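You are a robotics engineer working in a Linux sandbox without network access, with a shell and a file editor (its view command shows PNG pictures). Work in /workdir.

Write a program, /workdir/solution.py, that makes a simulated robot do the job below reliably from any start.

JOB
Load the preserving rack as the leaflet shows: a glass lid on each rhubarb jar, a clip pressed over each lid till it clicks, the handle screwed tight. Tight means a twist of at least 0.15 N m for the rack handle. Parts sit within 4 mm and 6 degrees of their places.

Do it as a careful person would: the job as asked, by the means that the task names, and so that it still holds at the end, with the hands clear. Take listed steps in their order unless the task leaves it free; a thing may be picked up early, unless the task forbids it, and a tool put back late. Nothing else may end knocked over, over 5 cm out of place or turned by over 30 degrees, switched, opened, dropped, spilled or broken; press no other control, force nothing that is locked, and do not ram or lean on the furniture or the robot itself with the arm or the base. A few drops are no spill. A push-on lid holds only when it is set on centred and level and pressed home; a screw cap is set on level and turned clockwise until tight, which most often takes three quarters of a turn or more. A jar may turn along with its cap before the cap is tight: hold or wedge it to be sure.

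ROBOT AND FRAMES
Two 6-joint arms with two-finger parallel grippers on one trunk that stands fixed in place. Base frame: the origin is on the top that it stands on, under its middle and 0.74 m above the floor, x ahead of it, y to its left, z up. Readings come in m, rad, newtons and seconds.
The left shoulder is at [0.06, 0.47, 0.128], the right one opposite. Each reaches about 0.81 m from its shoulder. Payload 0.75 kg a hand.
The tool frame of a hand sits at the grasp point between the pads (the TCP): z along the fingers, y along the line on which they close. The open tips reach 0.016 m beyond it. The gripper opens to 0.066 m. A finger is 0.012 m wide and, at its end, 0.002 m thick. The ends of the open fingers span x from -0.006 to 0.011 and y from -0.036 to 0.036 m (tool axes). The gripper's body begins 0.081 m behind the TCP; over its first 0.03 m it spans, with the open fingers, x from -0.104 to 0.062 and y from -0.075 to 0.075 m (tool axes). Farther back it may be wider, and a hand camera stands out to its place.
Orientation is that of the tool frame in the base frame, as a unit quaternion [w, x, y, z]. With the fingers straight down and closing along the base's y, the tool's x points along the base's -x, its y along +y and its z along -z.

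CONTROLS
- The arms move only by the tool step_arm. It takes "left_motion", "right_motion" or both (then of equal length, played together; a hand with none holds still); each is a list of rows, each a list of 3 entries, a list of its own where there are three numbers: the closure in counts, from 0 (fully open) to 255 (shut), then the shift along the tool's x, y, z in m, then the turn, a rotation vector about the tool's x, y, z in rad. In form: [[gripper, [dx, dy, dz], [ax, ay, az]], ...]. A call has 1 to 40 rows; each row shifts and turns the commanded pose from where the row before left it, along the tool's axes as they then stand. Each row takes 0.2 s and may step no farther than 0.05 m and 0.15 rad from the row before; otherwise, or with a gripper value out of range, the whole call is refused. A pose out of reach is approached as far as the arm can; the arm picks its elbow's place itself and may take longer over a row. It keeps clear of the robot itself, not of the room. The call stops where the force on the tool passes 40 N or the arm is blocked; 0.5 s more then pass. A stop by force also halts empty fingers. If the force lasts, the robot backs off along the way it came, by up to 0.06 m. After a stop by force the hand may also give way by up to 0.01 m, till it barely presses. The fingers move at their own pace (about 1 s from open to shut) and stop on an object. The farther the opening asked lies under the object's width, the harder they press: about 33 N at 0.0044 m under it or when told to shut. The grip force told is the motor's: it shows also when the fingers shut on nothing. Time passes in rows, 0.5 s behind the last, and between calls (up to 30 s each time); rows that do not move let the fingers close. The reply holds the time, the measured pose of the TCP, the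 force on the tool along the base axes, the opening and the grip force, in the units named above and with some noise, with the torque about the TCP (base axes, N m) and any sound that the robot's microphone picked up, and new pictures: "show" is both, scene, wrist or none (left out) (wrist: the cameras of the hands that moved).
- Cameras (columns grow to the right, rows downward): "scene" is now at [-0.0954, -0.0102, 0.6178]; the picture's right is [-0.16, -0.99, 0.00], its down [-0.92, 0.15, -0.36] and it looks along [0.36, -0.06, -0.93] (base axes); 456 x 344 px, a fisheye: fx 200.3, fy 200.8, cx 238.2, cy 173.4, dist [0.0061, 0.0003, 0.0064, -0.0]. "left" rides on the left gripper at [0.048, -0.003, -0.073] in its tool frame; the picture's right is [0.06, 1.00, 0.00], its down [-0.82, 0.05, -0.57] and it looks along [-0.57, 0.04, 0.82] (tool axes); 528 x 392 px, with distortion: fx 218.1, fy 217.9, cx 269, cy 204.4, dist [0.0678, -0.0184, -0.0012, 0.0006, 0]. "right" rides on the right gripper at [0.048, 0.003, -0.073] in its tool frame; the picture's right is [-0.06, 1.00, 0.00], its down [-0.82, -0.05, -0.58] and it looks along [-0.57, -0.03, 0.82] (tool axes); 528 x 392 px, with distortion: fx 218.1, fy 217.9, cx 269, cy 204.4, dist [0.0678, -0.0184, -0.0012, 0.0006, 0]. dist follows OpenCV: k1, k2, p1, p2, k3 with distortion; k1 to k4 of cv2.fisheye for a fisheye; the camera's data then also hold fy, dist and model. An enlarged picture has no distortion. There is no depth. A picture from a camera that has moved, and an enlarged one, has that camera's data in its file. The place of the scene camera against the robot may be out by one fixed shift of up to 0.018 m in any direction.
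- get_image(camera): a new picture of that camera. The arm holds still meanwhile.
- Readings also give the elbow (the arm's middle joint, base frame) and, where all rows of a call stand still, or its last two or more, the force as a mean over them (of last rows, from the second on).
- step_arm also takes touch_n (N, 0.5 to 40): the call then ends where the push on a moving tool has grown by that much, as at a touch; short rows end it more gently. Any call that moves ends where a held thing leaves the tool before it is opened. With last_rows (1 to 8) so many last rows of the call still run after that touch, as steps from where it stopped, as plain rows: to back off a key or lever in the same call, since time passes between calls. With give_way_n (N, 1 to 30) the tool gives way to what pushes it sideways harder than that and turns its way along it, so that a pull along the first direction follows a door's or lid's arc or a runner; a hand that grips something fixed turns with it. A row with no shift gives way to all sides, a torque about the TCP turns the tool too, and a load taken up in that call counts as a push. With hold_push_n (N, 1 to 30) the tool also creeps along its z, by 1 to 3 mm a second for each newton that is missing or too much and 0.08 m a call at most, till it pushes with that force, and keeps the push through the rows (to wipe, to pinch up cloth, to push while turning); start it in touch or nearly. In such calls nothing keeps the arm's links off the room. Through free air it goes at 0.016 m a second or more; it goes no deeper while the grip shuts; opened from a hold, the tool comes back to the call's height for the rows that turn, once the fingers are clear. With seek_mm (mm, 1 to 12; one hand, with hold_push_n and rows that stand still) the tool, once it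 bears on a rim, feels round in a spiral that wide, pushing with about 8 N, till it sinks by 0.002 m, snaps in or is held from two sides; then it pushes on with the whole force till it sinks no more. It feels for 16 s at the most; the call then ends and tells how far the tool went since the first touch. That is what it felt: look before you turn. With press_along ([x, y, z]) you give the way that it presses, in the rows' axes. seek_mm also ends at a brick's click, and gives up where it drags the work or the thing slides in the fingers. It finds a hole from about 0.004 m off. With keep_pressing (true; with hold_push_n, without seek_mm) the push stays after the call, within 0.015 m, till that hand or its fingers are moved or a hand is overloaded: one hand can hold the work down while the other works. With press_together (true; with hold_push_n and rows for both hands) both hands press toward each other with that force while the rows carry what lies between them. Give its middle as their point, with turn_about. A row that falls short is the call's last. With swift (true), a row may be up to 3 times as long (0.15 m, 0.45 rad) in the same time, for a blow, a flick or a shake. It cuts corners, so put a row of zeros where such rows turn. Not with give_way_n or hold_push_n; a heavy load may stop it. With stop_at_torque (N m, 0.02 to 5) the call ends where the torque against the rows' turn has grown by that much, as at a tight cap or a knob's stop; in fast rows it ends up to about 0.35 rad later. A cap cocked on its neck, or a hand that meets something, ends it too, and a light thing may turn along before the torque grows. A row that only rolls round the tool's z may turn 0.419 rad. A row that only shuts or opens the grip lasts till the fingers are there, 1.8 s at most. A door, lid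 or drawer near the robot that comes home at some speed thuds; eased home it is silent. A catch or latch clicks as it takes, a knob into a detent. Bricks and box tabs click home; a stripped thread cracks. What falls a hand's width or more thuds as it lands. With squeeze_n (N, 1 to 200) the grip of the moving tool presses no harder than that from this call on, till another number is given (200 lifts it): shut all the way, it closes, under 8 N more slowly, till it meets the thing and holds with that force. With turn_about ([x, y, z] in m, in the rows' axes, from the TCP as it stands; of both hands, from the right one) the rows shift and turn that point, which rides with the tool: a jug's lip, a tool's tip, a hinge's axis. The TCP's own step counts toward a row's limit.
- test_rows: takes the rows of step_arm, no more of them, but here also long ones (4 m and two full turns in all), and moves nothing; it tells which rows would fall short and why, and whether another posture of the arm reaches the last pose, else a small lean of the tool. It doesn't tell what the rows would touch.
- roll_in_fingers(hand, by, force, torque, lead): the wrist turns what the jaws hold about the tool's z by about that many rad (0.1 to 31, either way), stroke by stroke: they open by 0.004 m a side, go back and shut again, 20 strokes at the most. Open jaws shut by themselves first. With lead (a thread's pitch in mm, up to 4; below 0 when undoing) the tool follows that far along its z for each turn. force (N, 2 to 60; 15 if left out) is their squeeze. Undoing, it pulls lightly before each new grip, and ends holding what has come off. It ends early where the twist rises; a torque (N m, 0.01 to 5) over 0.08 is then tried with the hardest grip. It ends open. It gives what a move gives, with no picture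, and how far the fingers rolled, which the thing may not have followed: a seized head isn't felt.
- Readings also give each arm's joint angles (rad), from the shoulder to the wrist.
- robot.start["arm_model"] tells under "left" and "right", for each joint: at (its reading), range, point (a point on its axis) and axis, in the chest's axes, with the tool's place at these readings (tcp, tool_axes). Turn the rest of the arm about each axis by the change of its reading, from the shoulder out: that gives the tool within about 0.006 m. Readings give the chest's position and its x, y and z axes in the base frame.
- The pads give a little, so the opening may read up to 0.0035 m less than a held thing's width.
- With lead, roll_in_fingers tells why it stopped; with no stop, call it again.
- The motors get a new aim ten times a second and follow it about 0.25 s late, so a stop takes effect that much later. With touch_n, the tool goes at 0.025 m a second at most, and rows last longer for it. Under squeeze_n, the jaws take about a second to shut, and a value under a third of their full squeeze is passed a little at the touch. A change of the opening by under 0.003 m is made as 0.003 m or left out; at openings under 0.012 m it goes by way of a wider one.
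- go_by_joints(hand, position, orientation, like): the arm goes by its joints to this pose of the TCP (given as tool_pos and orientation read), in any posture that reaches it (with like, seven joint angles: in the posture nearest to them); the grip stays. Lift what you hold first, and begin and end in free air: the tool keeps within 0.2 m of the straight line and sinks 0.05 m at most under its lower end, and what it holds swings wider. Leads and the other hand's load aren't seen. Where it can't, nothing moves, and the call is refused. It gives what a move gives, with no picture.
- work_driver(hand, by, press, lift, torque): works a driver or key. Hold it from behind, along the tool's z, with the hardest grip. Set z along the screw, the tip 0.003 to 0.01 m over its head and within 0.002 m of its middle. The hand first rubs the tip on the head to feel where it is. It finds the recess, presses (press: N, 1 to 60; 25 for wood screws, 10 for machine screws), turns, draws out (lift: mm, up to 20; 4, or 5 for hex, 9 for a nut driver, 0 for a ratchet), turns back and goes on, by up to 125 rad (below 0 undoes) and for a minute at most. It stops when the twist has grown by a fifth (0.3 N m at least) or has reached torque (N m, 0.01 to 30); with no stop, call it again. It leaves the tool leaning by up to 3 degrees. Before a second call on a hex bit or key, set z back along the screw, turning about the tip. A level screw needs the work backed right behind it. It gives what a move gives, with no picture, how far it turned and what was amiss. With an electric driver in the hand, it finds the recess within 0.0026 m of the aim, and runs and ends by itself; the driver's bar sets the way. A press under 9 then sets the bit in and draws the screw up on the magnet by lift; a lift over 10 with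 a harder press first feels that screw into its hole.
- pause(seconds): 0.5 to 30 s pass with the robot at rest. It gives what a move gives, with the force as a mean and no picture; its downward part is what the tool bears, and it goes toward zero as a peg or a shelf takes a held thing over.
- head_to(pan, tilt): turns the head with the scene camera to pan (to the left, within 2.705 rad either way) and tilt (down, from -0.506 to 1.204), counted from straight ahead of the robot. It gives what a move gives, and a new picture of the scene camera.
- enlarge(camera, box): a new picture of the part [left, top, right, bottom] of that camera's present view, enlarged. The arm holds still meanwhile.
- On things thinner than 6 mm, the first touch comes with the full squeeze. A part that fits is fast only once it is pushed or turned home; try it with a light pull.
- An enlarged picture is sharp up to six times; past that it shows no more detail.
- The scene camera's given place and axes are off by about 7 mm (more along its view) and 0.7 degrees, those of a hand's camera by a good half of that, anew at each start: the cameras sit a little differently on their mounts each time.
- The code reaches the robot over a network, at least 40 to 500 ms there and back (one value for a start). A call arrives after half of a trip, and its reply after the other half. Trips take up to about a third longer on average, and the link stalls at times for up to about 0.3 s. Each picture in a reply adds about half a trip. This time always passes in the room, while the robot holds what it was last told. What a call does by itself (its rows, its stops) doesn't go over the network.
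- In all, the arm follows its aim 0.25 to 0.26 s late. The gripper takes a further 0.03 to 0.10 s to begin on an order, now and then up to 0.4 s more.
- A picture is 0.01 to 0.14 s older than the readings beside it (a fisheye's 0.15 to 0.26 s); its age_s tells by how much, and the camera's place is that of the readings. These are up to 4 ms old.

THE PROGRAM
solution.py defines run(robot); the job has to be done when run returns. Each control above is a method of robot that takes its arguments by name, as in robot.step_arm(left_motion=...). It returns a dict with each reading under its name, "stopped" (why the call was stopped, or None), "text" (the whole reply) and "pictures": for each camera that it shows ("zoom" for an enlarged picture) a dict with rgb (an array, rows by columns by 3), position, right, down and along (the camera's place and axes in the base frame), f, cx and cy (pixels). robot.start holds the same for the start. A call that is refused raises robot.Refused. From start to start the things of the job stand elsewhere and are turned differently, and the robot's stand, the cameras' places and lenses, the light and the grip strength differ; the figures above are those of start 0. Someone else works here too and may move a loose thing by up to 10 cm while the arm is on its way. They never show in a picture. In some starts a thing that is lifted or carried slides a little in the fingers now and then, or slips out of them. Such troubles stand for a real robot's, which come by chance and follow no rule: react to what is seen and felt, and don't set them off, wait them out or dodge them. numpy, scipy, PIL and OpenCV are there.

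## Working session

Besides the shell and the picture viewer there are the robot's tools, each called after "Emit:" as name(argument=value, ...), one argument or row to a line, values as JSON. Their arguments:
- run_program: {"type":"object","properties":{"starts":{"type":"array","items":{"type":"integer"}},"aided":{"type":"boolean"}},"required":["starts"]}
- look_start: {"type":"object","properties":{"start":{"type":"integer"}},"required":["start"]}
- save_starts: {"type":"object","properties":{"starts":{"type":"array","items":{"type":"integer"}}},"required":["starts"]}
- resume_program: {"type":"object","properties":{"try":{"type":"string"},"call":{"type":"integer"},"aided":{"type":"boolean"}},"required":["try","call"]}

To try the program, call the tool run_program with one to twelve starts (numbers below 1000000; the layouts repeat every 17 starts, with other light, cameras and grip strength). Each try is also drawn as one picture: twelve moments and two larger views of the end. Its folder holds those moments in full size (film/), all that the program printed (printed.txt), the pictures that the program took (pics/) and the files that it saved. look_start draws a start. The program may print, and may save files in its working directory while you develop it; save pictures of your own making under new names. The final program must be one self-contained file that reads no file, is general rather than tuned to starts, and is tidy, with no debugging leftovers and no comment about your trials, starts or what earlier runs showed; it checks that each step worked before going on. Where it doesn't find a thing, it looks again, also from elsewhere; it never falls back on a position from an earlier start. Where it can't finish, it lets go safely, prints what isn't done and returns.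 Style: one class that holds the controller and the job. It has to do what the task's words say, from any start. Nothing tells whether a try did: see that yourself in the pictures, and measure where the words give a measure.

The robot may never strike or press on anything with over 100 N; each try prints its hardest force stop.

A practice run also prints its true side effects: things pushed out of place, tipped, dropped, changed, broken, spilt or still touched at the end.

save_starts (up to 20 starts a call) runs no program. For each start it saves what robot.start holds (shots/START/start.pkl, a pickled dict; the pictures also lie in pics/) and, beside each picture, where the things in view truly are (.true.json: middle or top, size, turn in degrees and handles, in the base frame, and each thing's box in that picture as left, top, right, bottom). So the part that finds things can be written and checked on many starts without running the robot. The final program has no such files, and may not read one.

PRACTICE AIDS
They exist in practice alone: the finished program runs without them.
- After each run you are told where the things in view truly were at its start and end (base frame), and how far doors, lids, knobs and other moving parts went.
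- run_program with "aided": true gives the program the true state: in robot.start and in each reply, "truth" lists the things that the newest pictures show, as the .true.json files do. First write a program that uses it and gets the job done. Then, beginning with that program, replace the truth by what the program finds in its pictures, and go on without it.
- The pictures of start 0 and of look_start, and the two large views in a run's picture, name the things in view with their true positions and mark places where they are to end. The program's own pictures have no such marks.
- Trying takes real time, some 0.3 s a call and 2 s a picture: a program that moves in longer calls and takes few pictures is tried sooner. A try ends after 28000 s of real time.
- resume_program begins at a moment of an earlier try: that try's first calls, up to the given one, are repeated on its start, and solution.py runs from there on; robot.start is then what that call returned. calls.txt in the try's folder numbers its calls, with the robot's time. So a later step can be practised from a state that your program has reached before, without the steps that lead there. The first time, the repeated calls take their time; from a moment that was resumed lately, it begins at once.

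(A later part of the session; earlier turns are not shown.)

```bash
cd /workdir; wc -l src/*.py; cat src/d_job.py
```

```text
  152 src/a_geometry.py
  402 src/b_vision.py
    1 src/blob.py
  417 src/c_control.py
  532 src/d_job.py
   35 src/t1.py
   50 src/t2.py
   16 src/t3.py
   39 src/t4.py
    4 src/t5.py
    4 src/t6.py
   20 src/t7.py
   56 src/z_dev.py
 1728 total
    # ------------------------------------------------------------ picking up and putting down

    @staticmethod
    def grasp_point(part, R):
        """Where the TCP belongs.  Leaning fingers take a clip higher, so that their edges clear its strip."""
        forward = R[:, 2] * FLAT * (part.kind is CLIP)
        return part.p + UP * (part.kind.grip + 0.006 * norm(forward)) + 0.003 * forward - R[:, 2] * part.kind.depth

    def grasp_axes(self, arm, part):
        """The least leaning way to take the part that is in reach and clear of its neighbours, with its cost.

        A clip is taken square on, unless it is so far off that only a grasp askew reaches it.
        """
        toward, obstacles = bearing(arm.name, part.p), self.obstacles(but=part)
        if part.kind is CLIP:
            headings = [(yaw_of(part.R) + side + askew, 1.6 * abs(askew))
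                        for side in (-np.pi / 2, np.pi / 2) for askew in np.radians(np.arange(-24, 25, 8))]
        else:
            headings = [(toward + aside, 0) for aside in np.radians(np.arange(-90, 91, 15))]
        lift = 0.06 if part.kind is HANDLE else 0.025
        options = [(np.inf, hand_axes(toward))]
        for heading, cost in headings:
            for lean in np.radians(np.arange(0, 73, 2.5)):
                R = hand_axes(heading, lean)
                p = self.grasp_point(part, R)
                if in_reach(arm.name, p, R) and in_reach(arm.name, p + lift * UP, R):
                    jam = self.intrusion(p + gripper_points(FULL_OPENING) @ R.T, obstacles, 0.006) + 0.004
                    cost += max(lean, 3 * lean - 1.9) + 0.15 * abs(wrap(heading - toward)) + 60 * max(jam, 0)
                    options.append((cost, R))
                    break
        return min(options, key=lambda option: option[0])

    def grasp_pose(self, arm, part):
        cost, R = self.grasp_axes(arm, part)
        if cost == np.inf:
            raise RuntimeError(f"the {part.kind.name} is out of reach")
        return self.grasp_point(part, R), R

    def reach_for(self, arm, part):
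        """Brings the open fingers round the part, looking twice on the way."""
        of_kind, sure = part.kind, min(part.kind.sure, SURE)
        above = UP * (of_kind.height - of_kind.grip + 0.024 - of_kind.depth)
        goal, R = self.grasp_pose(arm, part)
        self.travel(arm, goal + above - 0.04 * R[:, 2], R)
        self.locate(arm, self.hand_view(arm), [part], part.p + UP * of_kind.mark, 0.026, sure)
        goal, R = self.grasp_pose(arm, part)
        self.glide(arm, [(goal + above, R)], 0.015)
        self.locate(arm, self.hand_view(arm), [part], part.p + UP * of_kind.mark, 0.006, sure)
        if of_kind is CLIP:
            self.grip(arm, 0.036)
        goal, R = self.grasp_pose(arm, part)
        self.glide(arm, [(goal + 0.7 * above, R)], 0.008)
        self.steer(arm, np.zeros(3), goal + 0.7 * above, 0.001, 0.004)
        self.steer(arm, np.zeros(3), goal, 0.001, 0.0012)

    def shut_on(self, arm, part):
        self.grip(arm, 0)
        self.note("grip", part.kind.name, round(self.opening(arm), 4), np.degrees(tilt_of(-self.pose(arm)[1])).round())
        if abs(self.opening(arm) - part.kind.width) > min(0.005, part.kind.width / 2):
            raise RuntimeError(f"the fingers missed the {part.kind.name}")

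    def pick(self, arm, part):
        self.reach_for(arm, part)
        p, R = self.pose(arm)
        self.shut_on(arm, part)
        if part.kind is CLIP and self.opening(arm) < CLIP.width + 0.0007:
            part.R = about_z(wrap(heading_of(R) + np.pi / 2 - yaw_of(part.R), np.pi)) @ part.R
        slide = R[:, 1] * (R[:, 1] @ (p - part.p - UP * part.kind.grip))
        arm.held, part.grasp, self.clicked = part, (R.T @ (part.p + slide - p), R.T @ part.R), False
        if part.kind is not HANDLE and norm((part.p - self.rack.p)[:2]) > 0.12:
            self.vacated.append(part.p)
        self.shift(arm, UP * (0.052 if part.kind is HANDLE else 0.016), 0.006)
        self.check_grasp(arm, self.hand_view(arm))

    def check_grasp(self, arm, view):
        if not self.locate_held(arm, view):
            raise RuntimeError(f"the {arm.held.kind.name} has shifted in the fingers")

    def let_go(self, arm):
        """Opens the fingers and draws them back."""
        narrow = self.opening(arm) < 0.04
        if arm.held:
            self.carried(arm).R = about_z(yaw_of(arm.held.R))
        arm.held = None
        self.grip(arm, self.opening(arm) + 0.017 if narrow else FULL_OPENING)
        p, R = self.pose(arm)
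        clear = [(p - 0.045 * R[:, 2], R)]
        self.glide(arm, clear, 0.01)
        if not arm.aim_known:
            self.fix_aim(arm)
            self.glide(arm, clear, 0.01)
        if narrow:
            self.grip(arm, FULL_OPENING)

    @staticmethod
    def holding_pose(arm, foot, yaw):
        """The pose of the tool that has the held part upright at that place."""
        p, R = arm.held.grasp
        R = about_z(yaw) @ R.T
        return foot - R @ p, R

    def placing_yaw(self, arm, foot, hover, yaws=None):
        """The turn of the held part with which the hand has most room and ease at that place."""
        obstacles, options = self.obstacles(), []
        for yaw in np.radians(np.arange(0, 360, 10)) if yaws is None else yaws:
            p, R = self.holding_pose(arm, foot, yaw)
            jam = self.intrusion(p + gripper_points(FULL_OPENING) @ R.T, obstacles, 0.006) + 0.006
            twist = abs(wrap(heading_of(R) - bearing(arm.name, foot)))
            wrist_straight = max(0.45 - joints_for(arm.name, p, R)[4], 0)
            far = sum(cost for slack, cost in ((0, 1), (0.012, 9)) for height in (0, hover)
                      if not in_reach(arm.name, p + height * UP, R, slack))
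            awkward = not all(in_reach(arm.name, *pose) for pose in between(self.pose(arm), (p, R), 0.04, 0.12))
            options.append((max(twist, 3 * twist - 3) + 200 * max(jam, 0) + 4 * wrist_straight + far + 2 * awkward, yaw))
        return min(options)[1]

    def lower(self, arm, z, doubt, least_step=0.0025, least_lag=0.0025):
        """Lowers the held part in steps until it bears on something; returns how far over z that is.

        Within `doubt` of z the steps are small, and it goes no farther than that under z.  Friction
        alone can hold the hand back, so the higher it stalls, the farther it has to lag.
        """
        p, R = self.pose(arm)
        over = self.carried(arm).p[2] - z
        while over > -doubt:
            step = np.clip(over - doubt, least_step, 0.008)
            p = p - step * UP
            self.glide(arm, [(p, R)], 0.004, learn=False)
            before, over = over, self.carried(arm).p[2] - z
            if before - over < 0.3 * step and self.pose(arm)[0][2] - p[2] > np.clip(over, least_lag, 0.007):
                break
        self.note("lowered", round(over * 1e3, 1))
        return over

    def free_spots(self, part):
        """Places on the part's own board from which others have been taken."""
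        others = self.obstacles(but=part)
        return [spot for spot in self.vacated if np.all(norm(others[:, :2] - spot[:2]) > others[:, 2] + 0.045)]

    def put_down(self, arm, spot):
        for _ in range(2):
            self.travel(arm, *self.holding_pose(arm, spot + 0.02 * UP, self.placing_yaw(arm, spot, 0.02)))
            if self.locate_held(arm, self.hand_view(arm)):
                break
        self.lower(arm, spot[2], 0.012, least_lag=0.005)
        self.let_go(arm)

    def bring_near(self, part):
        """Moves a part that is too far for the left hand's upright grasp to a nearer place."""
        spots = [spot for spot in self.free_spots(part) if norm(spot - part.p) < 0.3 and
                 norm(spot - SHOULDER["left"]) < norm(part.p - SHOULDER["left"]) - 0.02]
        if spots:
            arm = min((self.left, self.right), key=lambda arm: self.grasp_axes(arm, part)[0])
            if arm is self.right:
                self.rest(self.left)
            self.pick(arm, part)
            self.put_down(arm, min(spots, key=lambda spot: norm(spot - SHOULDER["left"])))
            if arm is self.right:
                self.rest(arm)

    def take(self, of_kind):
        """Picks up the handiest loose part of the kind with the left hand."""
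        parts = [part for part in self.loose if part.kind is of_kind]
        if not parts:
            raise RuntimeError(f"no {of_kind.name} is in sight")
        part = min(parts, key=lambda part: self.grasp_axes(self.left, part)[0] + norm(part.p - SHOULDER["left"]))
        if self.grasp_axes(self.left, part)[0] > of_kind.lean:
            self.bring_near(part)
        self.pick(self.left, part)

    # ------------------------------------------------------------ loading the rack

    def on_rack(self, point):
        return self.rack.p + self.rack.R @ point

    def seat(self, slot, of_kind):
        """Where the foot of the slot's next part belongs."""
        middle = slot.parts[-1].p if slot.parts else self.on_rack(slot.point)
        return middle * FLAT + UP * (self.rack.p[2] + of_kind.seat + 0.0015)

    def look_at_rack(self, point=np.zeros(3)):
        arm = self.left
        height = max(part.p[2] + part.kind.height for part in self.assembly()) + 0.09
        heading = bearing(arm.name, self.on_rack(point))
        self.travel(arm, self.on_rack(point) + about_z(heading) @ [-0.02, 0, height], hand_axes(heading, 0.1))
        view = self.hand_view(arm)
        self.locate_rack(view, point + CUP_RIM * UP, 0.03)
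        return view

    def seat_yaws(self, of_kind):
        """Clips lie along the rack; the handle is held so that the camera sees between the jars to its foot."""
        if of_kind is CLIP:
            return yaw_of(self.rack.R) + np.array([0, np.pi])
        if of_kind is HANDLE:
            return yaw_of(self.rack.R) - heading_of(self.left.held.grasp[1].T) + np.arange(4) * np.pi / 2

    def hover(self, slot, short):
        """Brings the held part just over its seat, or that much short of it, looking at both."""
        arm, part = self.left, self.left.held
        of_kind = part.kind
        heights = (0.1, 0.05, 0.015, 0.004) if of_kind is HANDLE else (0.022, 0.016, 0.005)

        def over_seat(height):
            return self.seat(slot, of_kind) + about_z(heading_of(self.pose(arm)[1])) @ [-short, 0, of_kind.entry + height]

        for _ in range(TRIES):
            yaw = self.placing_yaw(arm, self.seat(slot, of_kind), of_kind.entry + heights[0], self.seat_yaws(of_kind))
            self.travel(arm, *self.holding_pose(arm, over_seat(heights[0]), yaw))
            yaw -= yaw_of(self.rack.R)
            for height in heights[1:]:
                view = self.hand_view(arm)
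                self.check_grasp(arm, view)
                self.locate_rack(view, slot.point + UP * (of_kind.seat + of_kind.entry), 0.012 if height == heights[1] else 0)
                if norm((self.carried(arm).p - over_seat(0))[:2]) > 0.02:
                    break
                self.glide(arm, [self.holding_pose(arm, over_seat(height), yaw + yaw_of(self.rack.R))], 0.006)
                self.steer(arm, part.grasp[0], over_seat(height))
            else:
                return
        raise RuntimeError("the rack does not stay in its place")

    def press_clip(self):
        """Presses harder and harder; tells whether the clip clicked, which it may do as the hand eases off."""
        arm = self.left
        for force in (14, 22, 30):
            if not self.clicked:
                self.play(arm, self.still(arm, 10), hold_push_n=force, press_along=(self.pose(arm)[1].T @ -UP).tolist())
                self.lose_aim(arm)
                self.note("pressed", force, self.clicked)
        pressed, R = self.pose(arm)
        for rise in np.arange(1, 8) * 0.004:
            if not self.clicked and self.pose(arm)[0][2] < pressed[2] + 0.007:
                self.glide(arm, [(pressed + rise * UP, R)], 0.004, learn=False)
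        return self.clicked

    def find_stud(self):
        """Sinks the handle's foot onto the stud; tells whether it is on.

        The pictures leave the distance along the line of sight in doubt.  A touch on the stud, off its
        middle, settles that and gives the height under which the foot can only have sunk.
        """
        arm, handle = self.left, self.left.held
        top = self.seat(self.stud, HANDLE) + UP * HANDLE.entry
        sight = top - self.hand_view(arm).eye
        level = about_z(np.arctan2(sight[1], sight[0]))
        self.steer(arm, handle.grasp[0], top + level @ [0.0045, 0, 0.005])
        over = self.lower(arm, top[2], 0.006, 0.0015)
        self.note("down", self.stud)
        if abs(over) > 0.006:
            return False
        top = top + sight * over / sight[2]
        for along, across in (0, 0), (-1, 0), (1, 0), (0, 1), (0, -1), (-2, 0), (-1, 1), (-1, -1), (1, 1), (1, -1), (2, 0):
            goal = top + level @ [0.0016 * along, 0.0016 * across, 0.003]
            self.shift(arm, 0.007 * UP, 0.004)
            if tilt_of(self.carried(arm).R) > 0.03:
                self.glide(arm, [self.holding_pose(arm, goal + 0.002 * UP, yaw_of(handle.R))], 0.004)
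            self.steer(arm, handle.grasp[0], goal, 0.0006, 0.0012)
            self.note("over", self.stud)
            self.lower(arm, top[2] - HANDLE.entry, 0.008, 0.0015)
            self.play(arm, self.still(arm, 5))
            sunk = self.carried(arm).p[2] < top[2] - 0.0024
            self.locate_held(arm, self.hand_view(arm))
            self.note("down", self.stud)
            if sunk and -0.007 < self.carried(arm).p[2] - top[2] < -0.002:
                return True
        return False

    def set_home(self, slot):
        """Brings the hovering part onto its seat; tells whether it got there."""
        of_kind = self.left.held.kind
        if of_kind is HANDLE:
            return self.find_stud()
        over = self.lower(self.left, self.seat(slot, of_kind)[2], 0.005)
        return over < max(0.0035, of_kind.entry / 2.5) and (of_kind is not CLIP or self.press_clip())

    def put(self, slot):
        """Puts the held part on its seat and lets go."""
        arm, of_kind = self.left, self.left.held.kind
        slot.tried = True
        for share in 1, 2, 0, 3:
            self.hover(slot, share * CLIP_DRIFT * (of_kind is CLIP))
            self.note("over", slot)
            if self.set_home(slot):
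                return self.let_go(arm)
            self.shift(arm, UP * (of_kind.entry + 0.012), 0.006)
        raise RuntimeError(f"the {of_kind.name} does not go home")

    def inspect(self, view, slot, part):
        """Looks for the part about the slot's seat; tells whether it is there, and whether it sits right.

        A picture tells little along the line of sight, so the part is taken to lie as near to the
        seat's height as that line allows.  A clip sits right if it has clicked.
        """
        part.p = self.seat(slot, part.kind)
        mark = part.p + UP * part.kind.mark
        shift, spin, quality = self.fit(view, [part], mark, 0.01, 0.06)
        sight = mark - view.eye
        offset = shift - sight * (shift[2] - np.clip(shift[2], -0.002, 0.002)) / sight[2]
        there = quality > part.kind.sure and shift[2] > -0.007
        right = there and norm(offset[:2]) < 0.0045 and shift[2] < 0.008 and tilt_of(spin) < 0.1
        if part.kind is CLIP:
            right = self.clicked
        if there:
            part.p, part.R = part.p + (np.clip(offset, -0.002, 0.002) if right else shift), about_z(yaw_of(spin)) @ part.R
        self.note("inspect", part, shift * 1e3, offset * 1e3, np.degrees([tilt_of(spin), wrap(yaw_of(part.R) - yaw_of(self.rack.R), np.pi)]), round(quality, 2))
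        return there, right

    def load(self, of_kind):
        """Puts one more part of the kind in its place, and checks that it sits there."""
        arm = self.left
        if of_kind is HANDLE:
            slot = self.stud
        else:
            source = np.mean([part.p for part in self.loose if part.kind is of_kind] or [self.rack.p], axis=0)
            slot = max(self.cups, key=lambda cup: (-len(cup.parts), cup.tried, norm(self.on_rack(cup.point) - source)))
        part, there, right = new_part(of_kind, self.seat(slot, of_kind), yaw_of(self.rack.R)), False, False
        if slot.tried and not arm.held:
            there, right = self.inspect(self.look_at_rack(slot.point), slot, part)
        if not right:
            if there:
                self.loose.append(part)
                self.pick(arm, part)
            elif not arm.held:
                self.take(of_kind)
            part = arm.held
            self.put(slot)
            view = self.hand_view(arm)
            self.locate_rack(view, slot.point + UP * of_kind.seat, 0)
            if not self.inspect(view, slot, part)[1] and not self.inspect(self.look_at_rack(slot.point), slot, part)[1]:
                raise RuntimeError(f"the {of_kind.name} does not sit right")
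        self.loose, slot.tried = without(self.loose, [part]), False
        slot.parts.append(part)

    def screw_handle(self):
        """Turns the handle clockwise, stroke by stroke, until it is tight; it bears down so that the thread takes."""
        arm, (handle,) = self.left, self.stud.parts
        R = hand_axes(bearing(arm.name, handle.p))
        self.travel(arm, self.grasp_point(handle, R) + 0.045 * UP, R)
        self.locate_rack(self.hand_view(arm), UP * HANDLE.grip, 0.01)
        knob = self.on_rack(UP * (HANDLE.seat + HANDLE.grip))
        self.glide(arm, [(knob + 0.03 * UP, R)], 0.008)
        self.steer(arm, np.zeros(3), knob + 0.03 * UP)
        self.steer(arm, np.zeros(3), knob)
        twists = [0.0]
        for _ in range(9):
            self.grip(arm, 0.05)
            self.roll(arm, -2.6 - self.read_joints(arm)[5])
            self.shut_on(arm, handle)
            ceiling = self.pose(arm)[0][2] + 0.0005
            while self.read_joints(arm)[5] < 2.45:
                if len(twists) == 1 or self.pose(arm)[0][2] > ceiling:
                    self.shift(arm, -0.002 * UP, learn=False)
                step = np.clip(TIGHT + 0.03 - twists[-1], 0.07, 0.25)
                self.roll(arm, step)
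                self.screwed += step
                twists.append(self.twist(arm))
                self.note("screw", round(self.screwed, 2), round(self.twist(arm), 3), self.pose(arm)[0] * 1e3, self.now["left_ft_force"])
                if twists[-1] >= TIGHT or min(twists[-5:]) >= FIRM:
                    self.let_go(arm)
                    if self.screwed < THREAD:
                        raise RuntimeError("the handle jams before it is down")
                    self.look_at_rack()
                    return
        raise RuntimeError("the handle does not get tight")

    # ------------------------------------------------------------ the leaflet

    def find_leaflet(self):
        """Finds the leaflet round where it was last; returns it as seen."""
        middle, found = self.leaflet.p if self.leaflet else np.array([0.25, 0.3, 0.0]), []
        for aside, tilt in (0, 1.1), (0.5, 1.2), (-0.5, 0.95):
            view = self.face(0.65 * np.arctan2(middle[1], middle[0]) + aside, tilt)
            rough = spot_leaflet(view, middle, grid(0.24, 0.015), np.radians(np.arange(-12, 97, 6)))
            found += [rough, spot_leaflet(view, rough[1].p, grid(0.09, 0.006, (-0.012, 0, 0.012)),
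                                          yaw_of(rough[1].R) + np.radians(np.arange(-4, 5, 2)))]
            quality, leaflet = best_of(found)
            self.note("leaflet", view, quality, leaflet)
            if quality > 0.4:
                break
        if quality < SURE:
            raise RuntimeError("the leaflet is not in sight")
        if tilt_of(leaflet.R) < 0.06:
            leaflet.R = about_z(yaw_of(leaflet.R))
        drop = UP * (0.096 * np.sin(tilt_of(leaflet.R)) - leaflet.p[2])
        leaflet.p = leaflet.p + drop
        if not self.leaflet:
            self.scene_shift = drop
            self.leaflet_home = (leaflet.p + 0.13 * leaflet.R[:, 2]) * FLAT, about_z(yaw_of(leaflet.R))
        if not self.leaflet_known or norm(leaflet.p - self.leaflet.p) > 0.06:
            self.leaflet = leaflet
        return leaflet

    def follow_lane(self, arm, p, R, height):
        """Takes the hand along the lane to where it holds the leaflet at that pose, or to a height above that."""
        self.fix_aim(arm)
        start, end = self.pose(arm)[0][0] + 0.02, p[0]
        stops = [stop for stop in LANE if min(start, end) + 0.02 < stop[0][0] < max(start, end) - 0.02]
        stops = stops[::1 if start > end else -1] + [(p, R)]
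        if arm.held:
            stops = [self.clear_place(*pose) for leg in zip([(arm.held.p * FLAT, about_z(yaw_of(arm.held.R)))] + stops, stops)
                     for pose in between(*leg, 0.04, 0.15)]
        poses = [(foot + axes @ RIDGE_GRASP + height * UP, axes @ RIDGE_AXES) for foot, axes in stops]
        if not arm.held:
            poses = [(np.maximum(place, [-1, -1, poses[-1][0][2]]), axes) for place, axes in self.raised_path(arm, poses)] + poses[-1:]
        self.glide(arm, poses, 0.022, learn=False)

    def move_leaflet(self, p, R):
        """Carries the leaflet by its ridge to that pose; the hand then knows its place better than the head."""
        arm, leaflet, self.leaflet_known = self.left, self.leaflet, False
        grasp = leaflet.p + leaflet.R @ RIDGE_GRASP, leaflet.R @ RIDGE_AXES
        self.follow_lane(arm, leaflet.p - 0.072 * grasp[1][:, 2], leaflet.R, 0)
        self.glide(arm, [grasp], 0.012, learn=False)
        self.shut_on(arm, leaflet)
        arm.held, leaflet.grasp = leaflet, (-RIDGE_AXES.T @ RIDGE_GRASP, RIDGE_AXES.T)
        self.shift(arm, 0.036 * UP, learn=False)
        self.follow_lane(arm, p, R, 0.04)
        self.lower(arm, 0.002, 0.004)
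        self.let_go(arm)
        self.shift(arm, 0.04 * UP, learn=False)
        self.leaflet_known = True

    def park_leaflet(self):
        self.find_leaflet()
        self.move_leaflet(*LANE[-1])

    def clear_place(self, p, R):
        """The pose nearest to the given one at which the leaflet's foot is clear of everything."""
        obstacles = np.vstack([self.obstacles(but=self.leaflet), [*SHOULDER["left"][:2], 0.105, 0], [0, 0, 0.06, 0]])
        options = []
        for angle in 0, -0.15, 0.15, -0.3, 0.3:
            axes, places = about_z(angle) @ R, p + grid(0.15, 0.005)
            local = (obstacles[:, :2] - places[:, None, :2]) @ axes[:2, :2]
            room = (norm(np.maximum(np.abs(local) - [0.21, 0.096], 0)) - obstacles[:, 2]).min(1)
            cost = norm(places - p) + 0.06 * abs(angle) + 10 * np.maximum(0.012 - room, 0)
            options.append((-cost.min(), (places[cost.argmin()], axes)))
        return best_of(options)[1]

    def return_leaflet(self):
        p, R = self.clear_place(*self.leaflet_home)
        self.note("place", (p - self.leaflet_home[0]) * 1e3, np.degrees(yaw_of(R) - yaw_of(self.leaflet_home[1])))
        self.find_leaflet()
        self.move_leaflet(p, R)
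        self.rest(self.left)
        seen = self.find_leaflet()
        if norm(seen.p - p) > 0.03 or tilt_of(seen.R) > 0.06:
            self.leaflet_known = False
            raise RuntimeError("the leaflet is not back in its place")

    # ------------------------------------------------------------ the order of the steps

    def get_ready(self):
        for arm in self.left, self.right:
            self.fix_aim(arm)
            self.find_lens(arm)
        self.rest(self.right)
        p, R = self.pose(self.left)
        self.glide(self.left, [(p * FLAT + 0.34 * UP, R)])

    def take_stock(self):
        """Surveys the table, and corrects that by how far off the hand finds the rack to be.

        A large error may mean that the rack was moved meanwhile, so it has to show twice.
        """
        error, (home, axes) = np.zeros(3), self.leaflet_home
        for _ in range(TRIES):
            self.withdraw()
            by_head = self.survey()
            seen = self.rack.p
            self.look_at_rack()
            self.find_lens(self.left)
            self.look_at_rack()
            before, error = error, self.rack.p - seen
            self.note("error", error * 1e3)
            if min(norm(error), norm(error - before)) < 0.035:
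                break
        self.scene_shift, self.leaflet_home = self.scene_shift + error, (home + error * FLAT, axes)
        self.leaflet.p = self.leaflet.p + self.leaflet.R[:, 0] * (axes[:, 0] @ error)
        for part, sight in by_head:
            part.p = part.p + error - sight * error[2] / sight[2]

    def free_hands(self):
        """Sets down what is held and takes the hands up, open."""
        for arm in self.left, self.right:
            if arm.held and arm.held.kind is CLIP and self.clicked:
                self.let_go(arm)
            elif arm.held and arm.held.kind is not LEAFLET:
                self.shift(arm, 0.015 * UP, learn=False)
                spots = self.free_spots(arm.held)
                self.put_down(arm, min(spots or self.vacated, key=lambda spot: norm(spot - arm.held.p)))
            elif arm.held:
                self.lower(arm, 0.002, 0.004)
                self.let_go(arm)
            elif arm.jaws != OPEN or not arm.aim_known:
                self.let_go(arm)

    def withdraw(self):
        self.free_hands()
        self.rest(self.right)
        self.rest(self.left)

    def start_over(self):
        """Gets ready to repeat a step.  The handle would not stand on the table, so it stays in the hand."""
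        if self.left.held and self.left.held.kind is HANDLE:
            self.shift(self.left, 0.02 * UP, learn=False)
        else:
            self.take_stock()

    def attempt(self, step, recover):
        """Tries the step until it works, recovering between the tries; tells whether it did."""
        for count in range(TRIES):
            try:
                if count:
                    recover()
                step()
                return True
            except (RuntimeError, self.robot.Refused) as trouble:
                print(f"At {self.now['time_s']:.0f} s: {trouble}.")
                self.note("trouble", trouble)
        return False

    def run(self):
        steps = [(f"{of_kind.name} {number}", partial(self.load, of_kind)) for of_kind in (JAR, LID, CLIP) for number in (1, 2, 3, 4)]
        steps += [("setting the handle on", partial(self.load, HANDLE)), ("screwing the handle tight", self.screw_handle)]
        if all(self.attempt(step, self.withdraw) for step in (self.get_ready, self.park_leaflet, self.take_stock)):
            while steps and self.attempt(steps[0][1], self.start_over):
                self.note("done", steps[0][0])
                steps.pop(0)
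        undone = [name for name, _ in steps]
        free = self.attempt(self.withdraw, self.free_hands)
        if self.leaflet and not (free and self.attempt(self.return_leaflet, self.withdraw)):
            undone.append("putting the leaflet back")
            self.attempt(self.free_hands, self.free_hands)
        print("Not done: " + ", ".join(undone) + "." if undone else "The rack is loaded and its handle is tight.")
```

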